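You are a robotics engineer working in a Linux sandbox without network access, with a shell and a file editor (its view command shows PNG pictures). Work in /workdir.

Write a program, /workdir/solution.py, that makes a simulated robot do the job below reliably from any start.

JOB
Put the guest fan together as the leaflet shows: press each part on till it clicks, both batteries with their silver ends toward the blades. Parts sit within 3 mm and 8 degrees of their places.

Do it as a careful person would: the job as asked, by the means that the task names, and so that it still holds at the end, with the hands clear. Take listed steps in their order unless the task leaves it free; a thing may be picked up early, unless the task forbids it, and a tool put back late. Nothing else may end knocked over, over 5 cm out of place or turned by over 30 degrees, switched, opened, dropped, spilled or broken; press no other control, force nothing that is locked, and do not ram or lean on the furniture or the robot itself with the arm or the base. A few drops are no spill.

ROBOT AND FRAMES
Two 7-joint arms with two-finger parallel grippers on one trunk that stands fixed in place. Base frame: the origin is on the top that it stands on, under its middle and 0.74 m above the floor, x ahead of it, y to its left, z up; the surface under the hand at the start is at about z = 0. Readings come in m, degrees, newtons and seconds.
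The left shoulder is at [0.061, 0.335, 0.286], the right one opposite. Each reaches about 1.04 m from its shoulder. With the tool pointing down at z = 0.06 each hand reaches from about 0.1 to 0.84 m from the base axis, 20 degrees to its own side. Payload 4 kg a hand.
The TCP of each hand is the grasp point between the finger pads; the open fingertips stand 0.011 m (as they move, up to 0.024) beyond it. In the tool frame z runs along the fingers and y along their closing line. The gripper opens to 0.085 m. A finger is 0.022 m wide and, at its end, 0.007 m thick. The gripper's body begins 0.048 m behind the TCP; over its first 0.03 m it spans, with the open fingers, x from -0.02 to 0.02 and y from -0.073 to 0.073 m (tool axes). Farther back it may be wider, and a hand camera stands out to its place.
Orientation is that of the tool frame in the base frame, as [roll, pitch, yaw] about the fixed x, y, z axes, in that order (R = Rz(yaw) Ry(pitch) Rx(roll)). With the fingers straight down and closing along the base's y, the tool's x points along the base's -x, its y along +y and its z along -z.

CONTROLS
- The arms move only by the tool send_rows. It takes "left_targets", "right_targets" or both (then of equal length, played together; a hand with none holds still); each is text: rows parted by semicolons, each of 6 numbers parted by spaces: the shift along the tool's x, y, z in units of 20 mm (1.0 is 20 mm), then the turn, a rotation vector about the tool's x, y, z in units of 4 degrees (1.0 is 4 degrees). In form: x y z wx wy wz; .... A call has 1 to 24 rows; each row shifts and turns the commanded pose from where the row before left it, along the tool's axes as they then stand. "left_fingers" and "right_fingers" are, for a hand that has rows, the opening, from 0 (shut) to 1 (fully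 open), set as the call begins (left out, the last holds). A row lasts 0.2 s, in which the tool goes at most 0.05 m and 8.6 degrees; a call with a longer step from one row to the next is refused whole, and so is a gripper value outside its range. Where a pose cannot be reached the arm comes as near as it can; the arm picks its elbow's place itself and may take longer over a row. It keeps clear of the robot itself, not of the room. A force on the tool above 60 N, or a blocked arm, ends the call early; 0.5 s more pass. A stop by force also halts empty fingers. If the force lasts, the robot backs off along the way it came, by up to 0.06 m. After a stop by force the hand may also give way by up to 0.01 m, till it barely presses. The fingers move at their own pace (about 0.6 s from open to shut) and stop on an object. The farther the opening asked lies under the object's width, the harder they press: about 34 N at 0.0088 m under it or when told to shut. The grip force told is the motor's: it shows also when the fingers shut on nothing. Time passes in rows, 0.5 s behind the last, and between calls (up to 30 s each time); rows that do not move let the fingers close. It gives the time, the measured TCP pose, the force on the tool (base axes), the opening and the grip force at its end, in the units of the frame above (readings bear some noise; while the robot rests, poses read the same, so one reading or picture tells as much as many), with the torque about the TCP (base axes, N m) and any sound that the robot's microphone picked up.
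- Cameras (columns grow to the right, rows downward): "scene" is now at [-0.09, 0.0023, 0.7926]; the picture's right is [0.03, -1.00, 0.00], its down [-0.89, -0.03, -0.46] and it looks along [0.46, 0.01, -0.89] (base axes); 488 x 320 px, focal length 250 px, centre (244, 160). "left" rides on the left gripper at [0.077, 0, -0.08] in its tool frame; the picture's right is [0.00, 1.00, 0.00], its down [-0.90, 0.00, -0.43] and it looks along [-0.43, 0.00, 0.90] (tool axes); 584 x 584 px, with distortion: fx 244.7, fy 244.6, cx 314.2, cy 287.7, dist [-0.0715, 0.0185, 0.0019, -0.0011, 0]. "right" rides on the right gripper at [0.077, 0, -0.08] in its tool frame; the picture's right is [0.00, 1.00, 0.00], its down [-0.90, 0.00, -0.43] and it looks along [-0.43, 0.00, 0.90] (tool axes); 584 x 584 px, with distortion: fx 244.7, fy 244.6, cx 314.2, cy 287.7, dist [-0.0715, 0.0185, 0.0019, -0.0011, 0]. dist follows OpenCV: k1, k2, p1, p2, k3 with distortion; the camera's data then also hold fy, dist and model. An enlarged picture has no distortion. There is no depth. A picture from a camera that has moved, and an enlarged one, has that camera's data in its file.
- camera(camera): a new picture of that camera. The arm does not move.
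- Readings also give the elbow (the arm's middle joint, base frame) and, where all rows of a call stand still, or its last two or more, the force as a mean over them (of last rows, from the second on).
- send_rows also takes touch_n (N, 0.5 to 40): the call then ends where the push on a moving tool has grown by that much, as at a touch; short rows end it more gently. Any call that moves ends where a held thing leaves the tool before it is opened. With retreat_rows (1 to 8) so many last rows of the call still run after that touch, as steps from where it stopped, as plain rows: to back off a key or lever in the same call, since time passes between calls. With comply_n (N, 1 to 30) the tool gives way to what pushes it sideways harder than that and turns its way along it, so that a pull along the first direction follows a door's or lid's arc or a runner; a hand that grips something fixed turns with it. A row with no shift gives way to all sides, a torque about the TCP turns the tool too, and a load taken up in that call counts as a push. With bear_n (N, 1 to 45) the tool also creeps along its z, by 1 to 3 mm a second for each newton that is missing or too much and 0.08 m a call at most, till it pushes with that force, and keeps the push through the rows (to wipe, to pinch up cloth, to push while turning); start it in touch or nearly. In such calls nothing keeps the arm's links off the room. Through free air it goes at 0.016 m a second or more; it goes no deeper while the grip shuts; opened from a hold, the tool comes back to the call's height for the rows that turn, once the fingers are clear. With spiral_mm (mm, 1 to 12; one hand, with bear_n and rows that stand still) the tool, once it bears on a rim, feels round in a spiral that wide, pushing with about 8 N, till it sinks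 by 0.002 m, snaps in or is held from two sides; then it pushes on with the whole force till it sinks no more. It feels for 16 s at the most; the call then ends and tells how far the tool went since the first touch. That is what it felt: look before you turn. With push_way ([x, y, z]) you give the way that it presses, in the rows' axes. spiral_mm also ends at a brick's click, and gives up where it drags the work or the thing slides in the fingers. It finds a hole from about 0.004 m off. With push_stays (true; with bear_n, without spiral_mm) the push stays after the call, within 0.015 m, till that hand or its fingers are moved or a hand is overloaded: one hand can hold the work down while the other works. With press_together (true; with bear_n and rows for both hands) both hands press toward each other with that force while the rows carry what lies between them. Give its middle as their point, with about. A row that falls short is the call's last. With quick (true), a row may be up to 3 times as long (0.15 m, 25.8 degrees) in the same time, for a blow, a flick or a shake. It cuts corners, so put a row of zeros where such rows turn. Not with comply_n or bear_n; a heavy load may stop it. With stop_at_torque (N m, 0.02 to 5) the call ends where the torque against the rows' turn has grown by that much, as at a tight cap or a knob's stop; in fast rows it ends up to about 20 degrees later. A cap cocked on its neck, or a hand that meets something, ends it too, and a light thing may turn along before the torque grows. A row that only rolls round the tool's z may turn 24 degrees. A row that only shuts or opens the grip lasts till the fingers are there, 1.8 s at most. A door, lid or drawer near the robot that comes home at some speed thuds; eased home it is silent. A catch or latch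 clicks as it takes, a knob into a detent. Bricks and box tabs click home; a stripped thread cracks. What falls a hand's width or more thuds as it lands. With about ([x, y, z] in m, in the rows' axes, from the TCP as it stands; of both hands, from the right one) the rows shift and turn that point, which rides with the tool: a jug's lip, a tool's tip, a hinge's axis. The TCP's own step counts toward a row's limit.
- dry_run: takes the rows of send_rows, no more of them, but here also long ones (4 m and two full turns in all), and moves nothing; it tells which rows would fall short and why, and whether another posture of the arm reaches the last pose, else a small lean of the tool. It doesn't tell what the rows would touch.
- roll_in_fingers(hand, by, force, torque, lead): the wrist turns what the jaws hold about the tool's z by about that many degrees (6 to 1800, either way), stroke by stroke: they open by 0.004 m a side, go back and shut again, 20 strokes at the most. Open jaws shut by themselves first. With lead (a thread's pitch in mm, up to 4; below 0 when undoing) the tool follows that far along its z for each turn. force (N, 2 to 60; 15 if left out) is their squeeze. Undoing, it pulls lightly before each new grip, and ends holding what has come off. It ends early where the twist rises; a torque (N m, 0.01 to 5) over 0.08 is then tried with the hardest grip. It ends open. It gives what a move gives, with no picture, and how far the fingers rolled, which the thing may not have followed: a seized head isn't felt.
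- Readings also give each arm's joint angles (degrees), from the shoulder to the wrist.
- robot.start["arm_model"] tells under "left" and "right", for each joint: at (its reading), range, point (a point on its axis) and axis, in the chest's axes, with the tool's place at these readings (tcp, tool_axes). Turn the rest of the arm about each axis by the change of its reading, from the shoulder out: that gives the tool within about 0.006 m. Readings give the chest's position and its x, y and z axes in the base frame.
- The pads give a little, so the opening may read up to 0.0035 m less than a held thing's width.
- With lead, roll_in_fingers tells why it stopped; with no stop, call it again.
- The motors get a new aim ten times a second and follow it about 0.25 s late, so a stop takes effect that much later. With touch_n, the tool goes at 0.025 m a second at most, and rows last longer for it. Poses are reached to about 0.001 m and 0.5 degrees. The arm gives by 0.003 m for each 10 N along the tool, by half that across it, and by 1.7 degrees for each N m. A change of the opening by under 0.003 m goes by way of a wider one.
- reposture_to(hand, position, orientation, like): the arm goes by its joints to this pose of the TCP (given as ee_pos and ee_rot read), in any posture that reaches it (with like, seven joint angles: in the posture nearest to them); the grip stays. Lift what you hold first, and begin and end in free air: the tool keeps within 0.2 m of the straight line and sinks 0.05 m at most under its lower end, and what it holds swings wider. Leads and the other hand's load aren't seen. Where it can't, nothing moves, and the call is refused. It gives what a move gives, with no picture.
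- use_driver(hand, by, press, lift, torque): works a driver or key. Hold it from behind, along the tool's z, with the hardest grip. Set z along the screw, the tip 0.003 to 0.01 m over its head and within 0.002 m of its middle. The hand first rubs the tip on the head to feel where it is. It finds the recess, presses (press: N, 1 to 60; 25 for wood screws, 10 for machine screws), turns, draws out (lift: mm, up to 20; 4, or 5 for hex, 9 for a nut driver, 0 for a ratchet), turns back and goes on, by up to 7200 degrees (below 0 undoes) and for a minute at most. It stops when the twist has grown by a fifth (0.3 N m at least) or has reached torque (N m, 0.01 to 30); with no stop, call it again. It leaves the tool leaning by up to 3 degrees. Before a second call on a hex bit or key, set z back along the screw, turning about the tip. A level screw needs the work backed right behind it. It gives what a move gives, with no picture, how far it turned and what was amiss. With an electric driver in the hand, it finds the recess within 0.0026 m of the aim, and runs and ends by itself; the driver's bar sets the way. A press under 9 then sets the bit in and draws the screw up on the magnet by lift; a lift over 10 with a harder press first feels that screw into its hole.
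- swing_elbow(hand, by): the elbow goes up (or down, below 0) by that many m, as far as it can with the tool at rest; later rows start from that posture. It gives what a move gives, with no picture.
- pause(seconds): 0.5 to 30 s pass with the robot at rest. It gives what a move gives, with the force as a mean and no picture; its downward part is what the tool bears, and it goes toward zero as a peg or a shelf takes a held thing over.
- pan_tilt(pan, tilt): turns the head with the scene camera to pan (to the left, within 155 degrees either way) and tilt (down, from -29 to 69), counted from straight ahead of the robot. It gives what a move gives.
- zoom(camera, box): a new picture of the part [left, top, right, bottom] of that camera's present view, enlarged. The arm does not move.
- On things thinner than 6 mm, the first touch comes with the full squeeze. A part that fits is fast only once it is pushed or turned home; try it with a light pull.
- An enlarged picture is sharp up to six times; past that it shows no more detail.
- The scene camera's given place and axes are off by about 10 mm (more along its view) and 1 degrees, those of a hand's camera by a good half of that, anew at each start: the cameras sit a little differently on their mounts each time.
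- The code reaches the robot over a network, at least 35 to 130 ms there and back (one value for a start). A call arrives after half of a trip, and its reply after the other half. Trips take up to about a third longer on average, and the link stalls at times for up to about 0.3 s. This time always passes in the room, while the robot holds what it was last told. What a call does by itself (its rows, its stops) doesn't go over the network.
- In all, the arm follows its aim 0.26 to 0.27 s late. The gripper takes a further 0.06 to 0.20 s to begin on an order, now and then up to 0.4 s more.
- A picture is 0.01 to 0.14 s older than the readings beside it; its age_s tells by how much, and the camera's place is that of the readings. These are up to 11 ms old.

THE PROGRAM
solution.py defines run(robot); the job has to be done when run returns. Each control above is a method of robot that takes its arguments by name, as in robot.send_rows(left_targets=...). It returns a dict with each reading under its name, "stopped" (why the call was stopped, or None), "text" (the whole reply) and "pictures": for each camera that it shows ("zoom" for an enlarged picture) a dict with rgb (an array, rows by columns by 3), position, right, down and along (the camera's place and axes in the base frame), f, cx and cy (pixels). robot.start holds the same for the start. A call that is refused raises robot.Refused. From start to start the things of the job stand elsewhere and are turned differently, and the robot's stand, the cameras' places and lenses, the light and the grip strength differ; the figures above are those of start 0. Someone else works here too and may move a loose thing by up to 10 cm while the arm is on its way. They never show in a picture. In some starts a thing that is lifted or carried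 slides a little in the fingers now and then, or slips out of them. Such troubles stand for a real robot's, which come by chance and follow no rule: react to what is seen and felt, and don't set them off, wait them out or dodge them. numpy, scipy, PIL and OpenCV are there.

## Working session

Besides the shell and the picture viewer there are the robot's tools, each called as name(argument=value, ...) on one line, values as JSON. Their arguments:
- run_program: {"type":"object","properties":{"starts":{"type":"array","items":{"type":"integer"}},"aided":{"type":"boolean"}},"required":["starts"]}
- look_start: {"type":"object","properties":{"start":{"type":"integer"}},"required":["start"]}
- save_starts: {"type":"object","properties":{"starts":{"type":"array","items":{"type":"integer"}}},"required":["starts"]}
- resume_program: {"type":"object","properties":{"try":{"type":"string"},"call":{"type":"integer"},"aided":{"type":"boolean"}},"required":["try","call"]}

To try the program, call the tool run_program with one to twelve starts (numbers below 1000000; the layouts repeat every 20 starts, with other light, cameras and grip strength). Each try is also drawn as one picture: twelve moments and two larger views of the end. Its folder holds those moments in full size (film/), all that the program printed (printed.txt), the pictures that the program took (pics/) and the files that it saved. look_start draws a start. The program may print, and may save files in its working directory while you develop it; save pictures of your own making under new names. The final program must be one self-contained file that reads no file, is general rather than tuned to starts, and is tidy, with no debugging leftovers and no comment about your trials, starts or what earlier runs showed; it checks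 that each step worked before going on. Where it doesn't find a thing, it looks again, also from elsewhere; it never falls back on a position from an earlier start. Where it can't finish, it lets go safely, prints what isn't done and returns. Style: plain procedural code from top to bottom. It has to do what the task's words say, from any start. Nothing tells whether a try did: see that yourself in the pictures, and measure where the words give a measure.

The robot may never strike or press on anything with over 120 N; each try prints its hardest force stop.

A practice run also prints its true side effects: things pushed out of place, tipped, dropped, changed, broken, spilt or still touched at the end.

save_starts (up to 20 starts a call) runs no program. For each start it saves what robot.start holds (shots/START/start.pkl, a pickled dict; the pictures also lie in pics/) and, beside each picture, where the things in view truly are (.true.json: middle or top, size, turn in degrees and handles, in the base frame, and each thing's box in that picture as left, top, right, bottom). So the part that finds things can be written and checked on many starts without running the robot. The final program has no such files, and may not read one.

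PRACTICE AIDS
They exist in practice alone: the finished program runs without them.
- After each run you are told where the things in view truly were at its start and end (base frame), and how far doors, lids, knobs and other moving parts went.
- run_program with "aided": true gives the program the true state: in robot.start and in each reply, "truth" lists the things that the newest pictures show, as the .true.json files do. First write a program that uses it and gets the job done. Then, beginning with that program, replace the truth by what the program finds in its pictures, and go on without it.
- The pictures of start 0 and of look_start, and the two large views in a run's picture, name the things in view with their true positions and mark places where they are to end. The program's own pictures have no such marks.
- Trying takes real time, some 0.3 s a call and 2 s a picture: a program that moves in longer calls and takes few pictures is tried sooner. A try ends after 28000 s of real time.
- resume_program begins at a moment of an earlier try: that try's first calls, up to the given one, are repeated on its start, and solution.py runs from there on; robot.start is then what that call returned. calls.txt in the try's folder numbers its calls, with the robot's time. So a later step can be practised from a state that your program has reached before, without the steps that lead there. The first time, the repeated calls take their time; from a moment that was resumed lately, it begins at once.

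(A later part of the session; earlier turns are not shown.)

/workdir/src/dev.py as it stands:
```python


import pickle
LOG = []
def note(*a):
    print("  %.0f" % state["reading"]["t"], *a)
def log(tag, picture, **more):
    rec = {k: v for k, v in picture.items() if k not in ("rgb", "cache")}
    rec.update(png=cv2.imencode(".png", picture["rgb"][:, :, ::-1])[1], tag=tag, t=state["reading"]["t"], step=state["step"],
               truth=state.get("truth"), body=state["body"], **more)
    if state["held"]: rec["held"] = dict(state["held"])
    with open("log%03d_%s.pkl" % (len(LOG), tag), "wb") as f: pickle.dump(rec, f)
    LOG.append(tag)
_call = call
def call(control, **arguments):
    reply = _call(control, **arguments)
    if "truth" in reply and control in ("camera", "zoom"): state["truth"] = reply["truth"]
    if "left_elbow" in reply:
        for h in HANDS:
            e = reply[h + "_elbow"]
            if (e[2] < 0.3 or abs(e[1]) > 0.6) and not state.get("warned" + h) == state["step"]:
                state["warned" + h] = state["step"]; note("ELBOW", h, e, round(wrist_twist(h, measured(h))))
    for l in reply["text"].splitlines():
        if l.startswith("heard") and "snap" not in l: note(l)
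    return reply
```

```bash
cd /workdir; ls; ls src runs; cat mk.sh; wc -l src/*; df -h . | tail -1
```

```text
ba.py
ba2.py
ba3.py
base.py
base2.py
cal0.pkl
devutil.py
gaps.py
gaps2.py
geo1.py
geo2.py
geo3.py
geo4.py
lay.py
lg.py
m.png
m2.png
mk.sh
mont.py
pics
reach.py
runs
shots
solution.py
src
start0
runs:
002_start0
003_start0
004_start0
005_start0
006_start0
007_start12
007_start5
008_start20
008_start21
008_start22
008_start23
008_start24
008_start25
008_start26
008_start27
008_start28
008_start29
009_start2
010_start2
011_start2
012_start2
013_start2
014_start2
015_start42
016_start42
017_start42
018_start42
019_start42
020_start42
021_start42
022_start40
022_start45
022_start47
022_start49
022_start51
022_start52
023_start61
023_start63
023_start64
023_start66
023_start68
023_start70
023_start73
023_start74
023_start75
023_start76
023_start77
023_start78

src:
aid.py
dev.py
p1.py
p2.py
p3.py
p3b.py
p4.py
x1.py
x2.py
x3.py
x4.py
x5.py
x6.py
#!/bin/bash
cd /workdir
case $1 in
 aid) cat src/p1.py src/p2.py src/p3b.py src/p4.py src/dev.py src/aid.py > solution.py;;
 dev) cat src/p1.py src/p2.py src/p3.py src/p3a.py src/p3b.py src/p4.py src/dev.py src/dev2.py > solution.py;;
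esac
python -c "import solution"; rm -rf __pycache__
   78 src/aid.py
   25 src/dev.py
  310 src/p1.py
   62 src/p2.py
  229 src/p3.py
   63 src/p3b.py
  406 src/p4.py
  104 src/x1.py
  101 src/x2.py
   87 src/x3.py
   19 src/x4.py
   19 src/x5.py
   11 src/x6.py
 1514 total
/dev/vda        252G  2.1G   80G   3% /
```

```bash
cd /workdir; cat src/p1.py src/p2.py
```

```text
"""Put the guest fan together: motor, rotor, rotor cap, guard, two batteries, cover, switch cap.

Lengths are in metres, angles in degrees. A pose is a pair (position, rotation matrix).
A part's pose is that of the middle of its foot. The fan body's pose is that of the middle of
its head, with x along the handle.
"""
import cv2
import numpy as np
from scipy.optimize import least_squares
from scipy.spatial import ConvexHull
from scipy.spatial.transform import Rotation

UP = np.array([0.0, 0.0, 1.0])
HANDS = ("left", "right")
SIDE = {"left": 1, "right": -1}
SHOULDER = {"left": np.array([0.061, 0.335, 0.286]), "right": np.array([0.061, -0.335, 0.286])}
UPPER_ARM, FOREARM, HAND_LENGTH = 0.421, 0.314, 0.31
FULL_OPENING, FINGER_HALF_WIDTH = 0.085, 0.011
# Balls (x, y, z, radius) in the tool frame that hold the gripper, its cameras and the wrist.
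HAND_BALLS = np.array([[0, 0.012, 0.012, 0.013], [0, -0.012, 0.012, 0.013], [0, 0.04, -0.04, 0.025],
                       [0, -0.04, -0.04, 0.025], [0.083, 0, -0.093, 0.03], [0.055, 0.03, -0.16, 0.025],
                       [0.055, -0.03, -0.16, 0.025], [0, 0, -0.1, 0.045], [0, 0, -0.2, 0.047], [0, 0, -0.3, 0.06]])
# The robot's own upright posts (x, y, radius, top): the arms' feet and the head's pole.
POSTS = [(0.061, 0.335, 0.055, 0.34), (0.061, -0.335, 0.055, 0.34), (0.03, 0.0, 0.05, 0.03), (-0.02, 0.0, 0.04, 0.9)]
LEAFLET_HALF_WIDTH, LEAFLET_TOP, LEAFLET_LEAN = 0.21, 0.265, 27.0
TRAY_HALF, TRAY_FLOOR, TRAY_RIM = np.array([0.14, 0.12]), 0.005, 0.012
CARRY_HEIGHT = 0.064

# width: across the grip; tip: height of the fingertips above the foot; least: the lowest that a corner of a
# leaning finger may come; entry: height of the foot when it first meets the fan; spins: turns that leave it alike.
ANY_TURN = tuple(range(0, 360, 15))
PARTS = {
    "motor": dict(width=0.024, tip=0.0095, least=0.009, height=0.030, entry=0.012, spins=ANY_TURN),
    "rotor": dict(width=0.0238, tip=0.0085, least=0.008, height=0.022, entry=0.035, spins=ANY_TURN),
    "rotor cap": dict(width=0.021, tip=0.0025, least=0.0018, height=0.011, entry=0.043, spins=ANY_TURN),
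    "guard": dict(width=0.035, tip=0.020, least=0.019, height=0.033, entry=0.027, spins=ANY_TURN),
    "battery": dict(width=0.014, tip=0.003, least=0.0018, height=0.014, entry=0.024, spins=(0,)),
    "cover": dict(width=0.029, tip=0.006, least=0.003, height=0.018, entry=0.027, spins=(0, 180)),
    "switch cap": dict(width=0.014, tip=0.0056, least=0.002, height=0.012, entry=0.020, spins=ANY_TURN),
}
# The leaflet's steps: the part, and where its foot belongs along the handle and in height.
STEPS = [("motor", 0.0, 0.0045), ("rotor", 0.0, 0.021), ("rotor cap", 0.0, 0.038), ("guard", 0.0, 0.021),
         ("battery", 0.1061, 0.012), ("battery", 0.1632, 0.012), ("cover", 0.135, 0.012), ("switch cap", 0.064, 0.012)]
CROSSES = np.array([[0.0885, 0.00175, 0.0123], [0.1455, 0.00175, 0.0123]])

state = {}


class Trouble(Exception):
    """A step did not go as planned and has to be begun again."""


# ---------------------------------------------------------------- geometry

def unit(v):
    return v / max(np.linalg.norm(v), 1e-12)


def wrap(angle):
    return (angle + 180.0) % 360.0 - 180.0


def turn(axis, angle):
    """The rotation about the axis "x", "y" or "z"."""
    i = "xyz".index(axis)
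    j, k = (i + 1) % 3, (i + 2) % 3
    R = np.eye(3)
    R[j, j] = R[k, k] = np.cos(np.radians(angle))
    R[k, j] = np.sin(np.radians(angle))
    R[j, k] = -R[k, j]
    return R


def heading(v):
    return float(np.degrees(np.arctan2(v[1], v[0])))


def towards(angle):
    return np.array([np.cos(np.radians(angle)), np.sin(np.radians(angle)), 0.0])


def placed(pose, points):
    """Points given in the frame of this pose, in the frame that the pose is given in."""
    return pose[0] + np.asarray(points, float) @ pose[1].T


def chain(outer, inner):
    return placed(outer, inner[0]), outer[1] @ inner[1]


def inverse(pose):
    return -pose[1].T @ pose[0], pose[1].T


def raised(pose, by):
    return pose[0] + by * UP, pose[1]


def spun(pose, angle):
    return pose[0], pose[1] @ turn("z", angle)


def tool_axes(yaw, lean=0.0):
    """Fingers down, the camera looking towards yaw, the wrist leaning that way by lean."""
    return turn("z", yaw) @ np.diag([-1.0, 1.0, -1.0]) @ turn("y", lean)


def tool_yaw(R):
    return heading(R[:, 1]) - 90.0


def fingertip(width):
    """How far the fingertips stand beyond the TCP at this opening."""
    return float(np.interp(width, [0, 0.015, 0.026, 0.038, 0.051, 0.065, 0.085],
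                           [0.0238, 0.0242, 0.0238, 0.0229, 0.0208, 0.0176, 0.011]))


def wrist_from_shoulder(hand, pose):
    return pose[0] - HAND_LENGTH * pose[1][:, 2] - SHOULDER[hand]


def wrist_twist(hand, pose):
    """About the last joint's angle: 0 with the camera on the side away from the shoulder."""
    return wrap(tool_yaw(pose[1]) + 180.0 - heading(wrist_from_shoulder(hand, pose)))


def upright_posture(hand, pose):
    """Rough joint angles for this pose with the elbow on top."""
    w = wrist_from_shoulder(hand, pose)
    span = min(np.linalg.norm(w), UPPER_ARM + FOREARM - 0.001)
    bend = np.arccos((span ** 2 - UPPER_ARM ** 2 - FOREARM ** 2) / (2 * UPPER_ARM * FOREARM))
    lift = np.arccos(w[2] / np.linalg.norm(w)) - np.arctan2(FOREARM * np.sin(bend), UPPER_ARM + FOREARM * np.cos(bend))
    out = np.degrees(np.arcsin(pose[1][:, 2] @ towards(heading(w))))
    lift, bend = np.degrees([lift, bend])
    joints = [-SIDE[hand] * heading(w), lift, 0, bend, 0, 180 - lift - bend - out, -SIDE[hand] * wrist_twist(hand, pose)]
    return [float(j) for j in joints]


def leaflet_gap(pose):
    """How far the hand is from the leaflet, whose pose is that of its lower edge, with x into it."""
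    if state["leaflet"] is None:
        return 1.0
    x, y, z = placed(chain(inverse(state["leaflet"]), pose), HAND_BALLS[:, :3]).T
    before = z * np.sin(np.radians(LEAFLET_LEAN)) - x * np.cos(np.radians(LEAFLET_LEAN))
    return float((np.maximum(before, np.maximum(abs(y) - LEAFLET_HALF_WIDTH, z - LEAFLET_TOP)) - HAND_BALLS[:, 3]).min())


def post_gap(pose):
    x, y, z = placed(pose, HAND_BALLS[:, :3]).T
    return float(min((np.maximum(np.hypot(x - px, y - py) - radius, z - top) - HAND_BALLS[:, 3]).min()
                     for px, py, radius, top in POSTS))


def strain(hand, pose):
    """How awkward this pose is for the hand: 0 for an easy one, over 10 for one that it cannot take."""
    span = np.linalg.norm(wrist_from_shoulder(hand, pose))
    twist = abs(wrist_twist(hand, pose))
    excesses = [(0.31 - span) / 0.011, (span - 0.67) / 0.015, (twist - 70) / 60, (twist - 125) / 12,
                (0.035 - leaflet_gap(pose)) / 0.009, (0.045 - post_gap(pose)) / 0.008]
    return sum(max(0.0, excess) ** 2 for excess in excesses)


# ---------------------------------------------------------------- moving

def call(control, **arguments):
    reply = getattr(state["robot"], control)(**arguments)
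    if "left_ee_pos" in reply:
        state["reading"] = reply
    state["heard"] += [line for line in reply["text"].splitlines() if line.startswith("heard")]
    return reply


def reading(hand, name):
    return state["reading"][hand + "_" + name]


def measured(hand):
    return (np.array(reading(hand, "ee_pos"), float),
            Rotation.from_euler("xyz", reading(hand, "ee_rot"), degrees=True).as_matrix())


def clicked():
    return any("snap" in sound or "click" in sound for sound in state["heard"])


def rows_through(start, poses, step):
    """The rows that lead from start through poses, and the pose that each row ends at."""
    rows, ends = [], []
    p, R = start
    for goal, axes in poses:
        twist = Rotation.from_matrix(R.T @ axes).as_rotvec()
        count = int(max(1, np.ceil(np.linalg.norm(goal - p) / step), np.ceil(np.degrees(np.linalg.norm(twist)) / 8.4)))
        shift, part_turn = (goal - p) / count, Rotation.from_rotvec(twist / count).as_matrix()
        for _ in range(count):
            rows.append(np.r_[R.T @ shift / 0.02, np.degrees(twist) / count / 4])
            p, R = p + shift, R @ part_turn
            ends.append((p, R))
    return rows, ends


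def follow(hand, poses, step=0.04, opening=None, rest=0, **options):
    """Send the hand through poses. Returns whether a touch ended it; any other stop is trouble."""
    rows, ends = rows_through(state["aim"][hand], poses, step)
    rows, ends = rows + [np.zeros(6)] * rest, ends + ends[-1:] * rest
    if opening is not None:
        options[hand + "_fingers"] = float(np.clip(opening / FULL_OPENING, 0, 1))
    state["parked"][hand] = False
    for first in range(0, len(rows), 24):
        before = state["aim"][hand][0]
        text = "; ".join(" ".join("%.4f" % v for v in row) for row in rows[first:first + 24])
        stopped = call("send_rows", **{hand + "_targets": text}, **options)["stopped"]
        p, R = state["aim"][hand] = ends[first:first + 24][-1]
        if stopped and "as was asked" in stopped:
            way = unit(p - before)
            state["aim"][hand] = (before + way * ((measured(hand)[0] - before) @ way), R)
            return True
        if stopped:
            state["aim"][hand] = measured(hand)
            raise Trouble(stopped)
    return False


def move(hand, poses, **options):
    """Move through free air; the aim is kept in step with where the hand really goes."""
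    if follow(hand, poses, **options):
        raise Trouble("the %s hand touched something on its way" % hand)
    (p, R), (at, axes) = state["aim"][hand], measured(hand)
    off = Rotation.from_matrix(R.T @ axes).as_rotvec()
    state["aim"][hand] = (p + 0.3 * (at - p), R @ Rotation.from_rotvec(0.3 * off).as_matrix())


def set_fingers(hand, opening):
    follow(hand, [state["aim"][hand]], opening=opening, rest=4)


def settle(hand, pose, within=0.0004, tries=6):
    """Nudge the hand till its fingertips really stand where this pose has them. Returns how far off they are."""
    tips = [0, 0, 0.024]
    for attempt in range(tries + 1):
        off = placed(pose, tips) - placed(measured(hand), tips)
        if np.linalg.norm(off * [1, 1, 0.6]) < within or attempt == tries:
            break
        if np.linalg.norm(off) > 0.006 or abs(reading(hand, "wrist_force")[2]) > 6:
            raise Trouble("the %s hand does not get to its place" % hand)
        follow(hand, [(state["aim"][hand][0] + 0.55 * off, state["aim"][hand][1])])
    return float(np.linalg.norm(off[:2]))


def route(hand, start, goal):
    """Poses from start to goal that do not wind the wrist up and that keep off the shoulder and the leaflet."""
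    wrists = [wrist_from_shoulder(hand, pose) for pose in (start, goal)]
    swing = wrist_twist(hand, goal) - wrist_twist(hand, start) + wrap(heading(wrists[1]) - heading(wrists[0]))
    rest = Rotation.from_matrix(start[1].T @ turn("z", -swing) @ goal[1]).as_rotvec()
    least_span = min([0.32] + [np.hypot(*wrist[:2]) for wrist in wrists])
    least_gap = min(0.03, leaflet_gap(start), leaflet_gap(goal))
    count = int(max(np.linalg.norm(goal[0] - start[0]) / 0.024, np.hypot(swing, np.degrees(np.linalg.norm(rest))) / 8)) + 1
    poses = []
    for share in np.arange(1, count) / count:
        p = start[0] + share * (goal[0] - start[0])
        R = turn("z", share * swing) @ start[1] @ Rotation.from_rotvec(share * rest).as_matrix()
        outwards = wrist_from_shoulder(hand, (p, R)) * [1, 1, 0]
        p = p + unit(outwards) * max(0.0, least_span - np.linalg.norm(outwards))
        while leaflet_gap((p, R)) < least_gap:
            p = p - 0.004 * state["leaflet"][1][:, 0]
        poses.append((p, R))
    return poses + [goal]


def park_pose(hand):
    out = 10.0 * SIDE[hand]
    R = tool_axes(out + 180, 30)
    return SHOULDER[hand] + 0.28 * towards(out) + 0.49 * UP + HAND_LENGTH * R[:, 2], R


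def aloft(hand, pose, height):
    """An easy pose at this height, more or less over the given one."""
    outwards = (pose[0] - SHOULDER[hand]) * [1, 1, 0]
    p = SHOULDER[hand] + unit(outwards) * np.clip(np.linalg.norm(outwards), 0.33, 0.56)
    return np.array([min(p[0], 0.42), p[1], height]), tool_axes(heading(outwards) + 180, 10)


def lift_to(hand, height):
    pose = state["aim"][hand]
    if pose[0][2] < height:
        move(hand, [raised(pose, height - pose[0][2])], step=0.02)


def park(hand):
    """Take the hand out of the way of the other one and of the scene camera."""
    if state["parked"][hand]:
        return
    lift_to(hand, 0.11)
    pose = state["aim"][hand]
    if pose[0][2] < 0.3:
        move(hand, route(hand, pose, aloft(hand, pose, 0.2)))
    lift_to(hand, 0.38)
    goal = park_pose(hand)
    call("reposture_to", hand=hand, position=goal[0].tolist(), like=upright_posture(hand, goal),
         orientation=Rotation.from_matrix(goal[1]).as_euler("xyz", degrees=True).tolist())
    state["aim"][hand], state["parked"][hand] = measured(hand), True


def travel(hand, goal, **options):
    """Bring the hand to a pose above the things on the table, with the other hand out of the way."""
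    park(HANDS[1 - HANDS.index(hand)])
    start, poses = state["aim"][hand], []
    if state["parked"][hand]:
        poses = route(hand, start, aloft(hand, goal, 0.3))
        start = poses[-1]
    move(hand, poses + route(hand, start, goal), **options)


# ---------------------------------------------------------------- pictures

def project(picture, points):
    """Pixels of points in the base frame."""
    d = points - picture["position"]
    depth = np.maximum(d @ picture["along"], 1e-3)
    x, y = d @ picture["right"] / depth, d @ picture["down"] / depth
    if "dist" in picture:
        k1, k2, p1, p2, k3 = picture["dist"]
        r2 = np.minimum(x * x + y * y, 4.0)
        g = 1 + k1 * r2 + k2 * r2 ** 2 + k3 * r2 ** 3
        x, y = x * g + 2 * p1 * x * y + p2 * (r2 + 2 * x * x), y * g + p1 * (r2 + 2 * y * y) + 2 * p2 * x * y
    return np.stack([picture["cx"] + picture["f"] * x, picture["cy"] + picture.get("fy", picture["f"]) * y], -1)


def camera_axes(picture):
    return np.c_[picture["right"], picture["down"], picture["along"]]


def with_pose(picture, position, axes):
    return dict(picture, position=position, right=axes[:, 0], down=axes[:, 1], along=axes[:, 2])


def corrected(picture, mount):
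    """The picture with its camera shifted and turned by the error of its mount."""
    axes = camera_axes(picture)
    return with_pose(picture, picture["position"] + axes @ mount[:3], axes @ Rotation.from_rotvec(mount[3:6]).as_matrix())


def enlarge(camera, view, points):
    """An enlarged picture of that camera that holds these points."""
    height, width = view["rgb"].shape[:2]
    pixels = project(view, points)
    low, high = pixels.min(0), pixels.max(0)
    half = np.clip((high - low) / 2, 8, [width / 2, height / 2])
    middle = np.clip((low + high) / 2, half, [width, height] - half)
    box = [int(round(v)) for v in np.r_[middle - half, middle + half]]
    return call("zoom", camera=camera, box=box)["pictures"]["zoom"]


def ray_to_plane(picture, pixel, height):
    """The point at this height that a pixel of an enlarged picture shows."""
    ray = camera_axes(picture) @ [(pixel[0] - picture["cx"]) / picture["f"], (pixel[1] - picture["cy"]) / picture["f"], 1]
    return picture["position"] + ray * (height - picture["position"][2]) / ray[2]


def hand_view(hand):
    """The hand's camera as it stands now, without taking a picture."""
    start = state["robot"].start
    view = start["pictures"][hand]
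    at_start = np.array(start[hand + "_ee_pos"]), Rotation.from_euler("xyz", start[hand + "_ee_rot"], degrees=True).as_matrix()
    view = with_pose(view, *chain(chain(measured(hand), inverse(at_start)), (view["position"], camera_axes(view))))
    return corrected(view, state["mounts"].get(hand, np.zeros(6)))


def close_up(hand, points, margin):
    """An enlarged picture by the hand's camera of these points and of a margin round them."""
    around = np.concatenate([points + margin * towards(angle) for angle in range(0, 360, 45)])
    picture = corrected(enlarge(hand, hand_view(hand), around), state["mounts"].get(hand, np.zeros(6)))
    return dict(picture, tool=measured(hand), opening=reading(hand, "gripper_width"))
```

```bash
cd /workdir; cat src/p3.py src/p3b.py
```

```text
# ---------------------------------------------------------------- shapes

def circle(radius, height, count=48):
    angles = np.arange(count) * 2 * np.pi / count
    return np.c_[radius * np.cos(angles), radius * np.sin(angles), np.full(count, float(height))]


def lathe(*profile):
    """The corners of a round solid with this outline of (radius, height)."""
    return np.concatenate([circle(radius, height) for radius, height in profile])


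def slab(x0, x1, half_width, height, radius):
    """The corners of a level rectangle that is rounded by radius."""
    centres = [(x1 - radius, half_width - radius), (x0 + radius, half_width - radius),
               (x0 + radius, radius - half_width), (x1 - radius, radius - half_width)]
    return np.array([[x, y, height] + radius * towards(90 * i + angle)
                     for i, (x, y) in enumerate(centres) for angle in (0, 22.5, 45, 67.5, 90)])


def along_edges(starts, ends, spacing):
    """Points along these edges, their directions and the number of each one's edge."""
    lengths = np.linalg.norm(ends - starts, axis=1)
    counts = np.maximum(1, np.round(lengths / spacing)).astype(int)
    edge = np.repeat(np.arange(len(starts)), counts)
    share = (np.arange(len(edge)) - np.repeat(np.cumsum(counts) - counts, counts) + 0.5) / counts[edge]
    return starts[edge] + share[:, None] * (ends - starts)[edge], ((ends - starts) / lengths[:, None])[edge], edge


def outline(corners, spacing=2.0):
    """Points in m along a closed outline given in mm."""
    return along_edges(corners, np.roll(corners, -1, axis=0), spacing)[0] / 1000


def shape(solids, lines=(), spacing=1.0):
    """The edges of convex solids and of closed lines drawn on them, all given in mm."""
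    rows, planes = [], []
    for corners in solids:
        hull = ConvexHull(corners)
        planes.append(np.unique(hull.equations.round(6), axis=0) * [1, 1, 1, 0.001])
        face, side = np.nonzero(hull.neighbors > np.arange(len(hull.neighbors))[:, None])
        one, other = hull.equations[face, :3], hull.equations[hull.neighbors[face, side], :3]
        bend = (one * other).sum(1)
        bent = bend < 0.99999
        points, ways, edge = along_edges(corners[hull.simplices[face, (side + 1) % 3]][bent],
                                         corners[hull.simplices[face, (side + 2) % 3]][bent], spacing)
        rows.append(np.c_[points / 1000, ways, one[bent][edge], other[bent][edge], bend[bent][edge] < 0.88])
    for corners in lines:
        points, ways, _ = along_edges(corners, np.roll(corners, -1, axis=0), spacing)
        rows.append(np.c_[points / 1000, ways, np.tile([0, 0, 1, 0, 0, 1, 1], (len(points), 1))])
    rows = np.concatenate(rows)
    return dict(points=rows[:, :3], ways=rows[:, 3:6], faces=rows[:, 6:12].reshape(-1, 2, 3), sharp=rows[:, 12] > 0, planes=planes)


def joined(*pieces):
    """One shape from pairs of a shape and the place of its foot."""
    whole = {key: np.concatenate([piece[key] for piece, _ in pieces]) for key in ("ways", "faces", "sharp")}
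    whole["points"] = np.concatenate([piece["points"] + foot for piece, foot in pieces])
    whole["planes"] = [np.c_[planes[:, :3], planes[:, 3] - planes[:, :3] @ foot] for piece, foot in pieces for planes in piece["planes"]]
    return whole


def battery_piece(*profile):
    return lathe(*profile)[:, [2, 1, 0]] + [0, 0, 7]


def cross_mark(middle):
    arm = np.array([[3.5, -1.2, 0], [3.5, 1.2, 0], [1.2, 1.2, 0]])
    return np.concatenate([arm @ turn("z", angle).T for angle in (0, 90, 180, 270)]) + middle * 1000


SHAPES = {
    "motor": shape([lathe((12, 0), (12, 17.3), (11.3, 18)), lathe((2, 18), (2, 29), (1, 30))]),
    "rotor": shape([lathe((11.9, 0), (11.9, 15), (11, 16)), lathe((2.7, 16), (2.7, 21), (1.6, 22))]),
    "rotor cap": shape([lathe((10.5, 0), (10.5, 9.5), (8.6, 11))]),
    "guard": shape([lathe((55.7, 0), (55.7, 13.2), (53, 16.4)), lathe((17.5, 17), (17.5, 31), (16.5, 32.5))], [circle(48.8, 16.5)], 2.5),
    "battery": shape([battery_piece((6.4, -24.5), (7, -24), (7, -11)), battery_piece((7, -11), (7, 24.5), (6.5, 25))]),
    "cover": shape([np.r_[slab(-62, 62, 14.5, 0, 1.5), slab(-62, 62, 14.5, 17.5, 1.5)]], spacing=1.5),
    "switch cap": shape([lathe((7, 0), (7, 9.8), (4.7, 12))], spacing=0.7),
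    "body": shape([lathe((52, 0), (52, 25), (51, 26.4)), np.r_[slab(45, 197, 14.5, 0, 4), slab(45, 197, 14.5, 12, 4)],
                   lathe((3, 12), (3, 18.8), (1.8, 20)) + [64, 0, 0]], [circle(48.9, 26.4)] + [cross_mark(c) for c in CROSSES], 2.0),
}


def fan_shape(step):
    """The body with the parts on it that change its outline, as it is before this step."""
    fitted = [(SHAPES[kind], np.array([along, 0, height])) for kind, along, height in STEPS[3:step]]
    return joined((SHAPES["body"], np.zeros(3)), *fitted)


def finger_planes(opening):
    """The convex solids of the two fingers and of the gripper's body, in the tool frame, with a little to spare."""
    tip, inner = 1000 * fingertip(opening) + 0.6, 500 * opening - 0.3
    pad = [(12, inner, tip), (12, inner + 9, tip), (13, inner, tip - 40), (13, inner + 20, tip - 40), (12, inner + 17, tip - 8)]
    link = [(15, inner + 2, tip - 36), (15, inner + 30, tip - 30), (21, 10, -60), (21, 75, -60)]
    solids = [[(s * x, side * y, z) for x, y, z in piece for s in (1, -1)] for piece in (pad, link) for side in (1, -1)]
    solids.append([(x, y, z) for x in (-38, 38) for y in (-45, 45) for z in (-47, -120)])
    return [ConvexHull(np.array(solid) / 1000).equations for solid in solids]


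def behind(eye, points, solids):
    """Which points are hidden from the eye by these convex solids."""
    hidden = np.zeros(len(points), bool)
    for planes in solids:
        at_eye, at_point = planes[:, :3] @ eye + planes[:, 3] + 1e-4, points @ planes[:, :3].T + planes[:, 3] + 1e-4
        crossing = at_eye / np.where(abs(at_eye - at_point) < 1e-12, 1e-12, at_eye - at_point)
        enter = np.where(at_point < at_eye, crossing, 0).max(1)
        leave = np.where(at_point < at_eye, 1, np.where(at_eye > 0, -1, crossing)).min(1)
        hidden |= np.maximum(enter, 0) < np.minimum(leave, 1)
    return hidden


def contour(picture, model, pose):
    """The points of a shape at which the picture should show an edge, their pixels and the normals there."""
    eye = placed(inverse(pose), picture["position"])
    facing = (model["faces"] * (eye - model["points"])[:, None]).sum(2) > 0
    shown = np.flatnonzero((facing[:, 0] != facing[:, 1]) | facing[:, 0] & model["sharp"])
    shown = shown[~behind(eye, model["points"][shown], model["planes"])]
    for frame, solids in picture.get("in_front", []):
        shown = shown[~behind(placed(inverse(frame), picture["position"]), placed(chain(inverse(frame), pose), model["points"][shown]), solids)]
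    points = model["points"][shown]
    pixels = project(picture, placed(pose, points))
    ways = project(picture, placed(pose, points + 1e-4 * model["ways"][shown])) - pixels
    normals = ways[:, ::-1] * [1, -1] / np.maximum(np.linalg.norm(ways, axis=1), 1e-9)[:, None]
    inside = (pixels > 3).all(1) & (pixels < np.array(picture["rgb"].shape[1::-1]) - 4).all(1)
    return points[inside], pixels[inside], normals[inside]


# ---------------------------------------------------------------- fitting shapes to pictures

def pixels_per_metre(picture, point):
    return picture["f"] / ((point - picture["position"]) @ picture["along"])


def resampled(picture, point, size):
    """The picture with pixels of at least this size at that point, and with the tensor of its colour gradients."""
    factor = min(1.0, round(1 / (size * pixels_per_metre(picture, point)), 1)) or 0.1
    cache = picture.setdefault("cache", {})
    if factor not in cache:
        rgb = cv2.resize(picture["rgb"].astype(np.float32), None, fx=factor, fy=factor, interpolation=cv2.INTER_AREA)
        shade = cv2.GaussianBlur(np.log(rgb + 12), (0, 0), 0.9)
        gx, gy = (cv2.Sobel(shade, cv2.CV_32F, *order, scale=1 / 8) for order in ((1, 0), (0, 1)))
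        tensor = np.stack([(gx * gx - gy * gy).sum(2), 2 * (gx * gy).sum(2)], -1)
        grain = np.sqrt(np.percentile((gx * gx + gy * gy).sum(2)[rgb.max(2) > 0], 35))
        cache[factor] = dict(rgb=rgb, tensor=tensor, faint=2.5 * grain + 0.006, f=picture["f"] * factor, fy=picture["f"] * factor,
                             cx=(picture["cx"] + 0.5) * factor - 0.5, cy=(picture["cy"] + 0.5) * factor - 0.5)
    return dict(picture, **cache[factor])


def edge_strength(picture, tensor, normals):
    """From 0 to 1: how clear an edge with these normals is where the gradients' tensor has these values."""
    nx, ny = normals[..., 0], normals[..., 1]
    across = np.sqrt(np.maximum(tensor[..., 0] * (nx * nx - ny * ny) + tensor[..., 1] * 2 * nx * ny, 0))
    return across / (across + picture["faint"])


def search(picture, model, pose, reach, turns=(0,), size=0.0005):
    """The pose, within reach on the table and with one of these turns, at which the shape best lies on edges."""
    middle = placed(pose, model["points"].mean(0))
    picture = resampled(picture, middle, size)
    radius = int(np.ceil(reach * pixels_per_metre(picture, middle)))
    angles = np.arange(12) * np.pi / 12
    maps = [np.pad(edge_strength(picture, picture["tensor"], np.array([np.cos(a), np.sin(a)])), radius, mode="constant") for a in angles]
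    best = (0.0, pose)
    for angle in turns:
        turned = (middle + turn("z", angle) @ (pose[0] - middle), turn("z", angle) @ pose[1])
        _, pixels, normals = contour(picture, model, turned)
        total = np.zeros((2 * radius + 1, 2 * radius + 1), np.float32)
        bins = np.round(np.arctan2(normals[:, 1], normals[:, 0]) / np.pi * 12).astype(int) % 12
        for (column, row), k in zip(np.round(pixels).astype(int), bins):
            total += maps[k][row:row + 2 * radius + 1, column:column + 2 * radius + 1]
        row, column = np.unravel_index(total.argmax(), total.shape)
        score = total.max() / max(len(pixels), 20)
        if score > best[0]:
            moved = ray_to_plane(picture, project(picture, middle) + [column - radius, row - radius], middle[2])
            best = (score, (turned[0] + moved - middle, turned[1]))
    return best


def nearest_edges(picture, pixels, normals, window):
    """For each pixel the offset along its normal to the best edge near by, and how clear that edge is."""
    offsets = np.arange(-window - 0.5, window + 0.75, 0.5)
    samples = (pixels[:, None] + normals[:, None] * offsets[None, :, None]).astype(np.float32)
    tensor = cv2.remap(picture["tensor"], samples[..., 0], samples[..., 1], cv2.INTER_CUBIC)
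    strength = edge_strength(picture, tensor, normals[:, None])
    left, here, right = strength[:, :-2], strength[:, 1:-1], strength[:, 2:]
    peaks = here * ((here >= left) & (here > right))
    best = (peaks * (1 - 0.4 * (offsets[1:-1] / window) ** 2)).argmax(1)
    left, here, right, peaks = (a[np.arange(len(best)), best] for a in (left, here, right, peaks))
    return offsets[1:-1][best] + np.clip(0.25 * (right - left) / np.maximum(2 * here - left - right, 1e-6), -0.25, 0.25), peaks


def displaced(pose, change):
    """The pose shifted and turned (in radians) in its own frame."""
    return chain(pose, (change[:3], Rotation.from_rotvec(change[3:]).as_matrix()))


def refine(pictures, model, pose, freedom, size=0.00018):
    """Draw a shape onto the edges of these pictures. Returns its pose and, for each picture, how well it agrees.

    freedom: how far the pose may be off along and about its own axes, in m and degrees.
    """
    spread = np.array(freedom, float) * [1, 1, 1, np.pi / 180, np.pi / 180, np.pi / 180]
    change = np.zeros(6)
    for coarseness, window in ((2, 4), (2, 2.5), (1, 4), (1, 2.5), (1, 2)):
        now, rows, misses, weights, agreement = displaced(pose, change), [], [], [], []
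        for picture in pictures:
            picture = resampled(picture, pose[0], size * coarseness)
            points, pixels, normals = contour(picture, model, now)
            if len(points) < 12:
                agreement.append(0.0)
                continue
            offsets, clarity = nearest_edges(picture, pixels, normals, window)
            nudged = [project(picture, placed(displaced(pose, change + 1e-5 * axis), points)) for axis in np.eye(6)]
            rows.append(np.stack([((other - pixels) * normals).sum(1) / 1e-5 for other in nudged], 1) * spread)
            misses.append(offsets)
            weights.append(clarity ** 2)
            agreement.append(float(np.mean(np.clip(2.5 * clarity - 0.6, 0, 1) * np.exp(-(offsets / 1.6) ** 4))))
        if not rows:
            break
        rows, misses, weights = np.concatenate(rows), np.concatenate(misses), np.concatenate(weights)
        so_far, step = change / np.maximum(spread, 1e-12), np.zeros(6)
        for _ in range(6):
            weighted = rows.T * 0.15 * weights / (1 + ((misses - rows @ step) / (0.35 * window)) ** 2) ** 2
            step = np.linalg.solve(weighted @ rows + np.eye(6), weighted @ misses - so_far)
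        change = change + step * spread
    return displaced(pose, change), agreement


# ---------------------------------------------------------------- calibrating the hands' cameras

def red_crosses(picture, expected):
    """The pixels of the two red crosses in the battery bay, or None."""
    rgb = cv2.GaussianBlur(picture["rgb"].astype(np.float32), (0, 0), 0.8) + 2
    redness = np.log(rgb[..., 0] / rgb[..., 1])
    count, labels, stats, middles = cv2.connectedComponentsWithStats((redness - np.median(redness) > 0.5).astype(np.uint8))
    scale = picture["f"] / ((expected.mean(0) - picture["position"]) @ picture["along"])
    spots = []
    for i in range(1, count):
        red, green, blue = np.median(rgb[labels == i], axis=0)
        if 0.5 < stats[i, cv2.CC_STAT_AREA] / scale ** 2 / 28e-6 < 1.7 and blue > 0.6 * green:
            spots.append(middles[i])
    span = np.diff(project(picture, expected), axis=0)[0]
    pairs = [(np.linalg.norm(b - a - span), np.array([a, b])) for a in spots for b in spots]
    miss, pair = min(pairs, key=lambda pair: pair[0], default=(np.inf, None))
    return pair if miss < 0.25 * np.linalg.norm(span) else None


def calibrate(hand):
    """Find how the hand's camera really sits, from views of the red crosses from several sides."""
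    crosses = placed(state["body"], CROSSES)
    optical_axis = unit(np.array([-0.43, 0, 0.9]))
    views = []
    # turn from the easiest yaw, lean, where the crosses lie across and up the picture, distance
    for spin, lean, across, up, distance in [(0, 10, 0, 0, 0.24), (0, 10, 0.06, 0.04, 0.19), (0, 10, -0.06, 0.04, 0.19),
                                             (70, 20, 0, 0.02, 0.19), (70, 5, 0.03, 0, 0.24), (0, 22, 0, 0.06, 0.23),
                                             (-70, 5, -0.03, 0, 0.24), (-70, 20, 0, 0.02, 0.19)]:
        choices = []
        for give in (0, 20, -20, 40, -40):
            for bow in (0, -10, 10):
                R = tool_axes(heading(crosses.mean(0) - SHOULDER[hand]) + 180 + spin + give, lean + bow)
                pose = (crosses.mean(0) - R @ (np.array([0.077 + up, across, -0.08]) + distance * optical_axis), R)
                choices.append((strain(hand, pose) + abs(give) / 20 + abs(bow) / 10, pose))
        cost, pose = min(choices, key=lambda choice: choice[0])
        if cost > 8:
            continue
        travel(hand, raised(pose, max(0.0, 0.095 - pose[0][2])), opening=FULL_OPENING, rest=1)
        picture = close_up(hand, crosses, 0.02 if views else 0.045)
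        pixels = red_crosses(picture, crosses)
        log("cal", picture, hand=hand, pixels=pixels)
        if pixels is not None:
            if not views:
                crosses = np.array([ray_to_plane(picture, pixel, CROSSES[0, 2]) for pixel in pixels])
            views.append((picture, pixels))
    if len(views) < 5:
        raise Trouble("the %s hand does not see the marks on the fan" % hand)

    def misses(x):
        body = (np.array([x[6], x[7], 0.0]), turn("z", np.degrees(x[8])))
        seen = [(project(corrected(picture, x), placed(body, CROSSES)) - pixels) / picture["f"] * 0.2 for picture, pixels in views]
        return np.r_[np.ravel(seen) / 0.0001, x[:3] / 0.007, x[3:6] / 0.012]

    yaw = heading(crosses[1] - crosses[0])
    head = crosses[0] - turn("z", yaw) @ CROSSES[0]
    solved = least_squares(misses, np.r_[np.zeros(6), head[:2], np.radians(yaw)], x_scale=1e-3, loss="soft_l1")
    if len(views) < 8 or np.sort(abs(solved.fun))[-3] > 3: note("cal", hand, len(views), (solved.x[:6] * 1e3).round(1), "res", np.sort(abs(solved.fun[:-6]))[[len(views) * 2, -3, -1]].round(1))
    if np.sort(abs(solved.fun))[-3] > 5:
        raise Trouble("the views of the %s hand do not agree" % hand)
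    state["mounts"][hand] = solved.x[:6]
    state["body"] = (np.array([solved.x[6], solved.x[7], 0.0]), turn("z", np.degrees(solved.x[8])))
```

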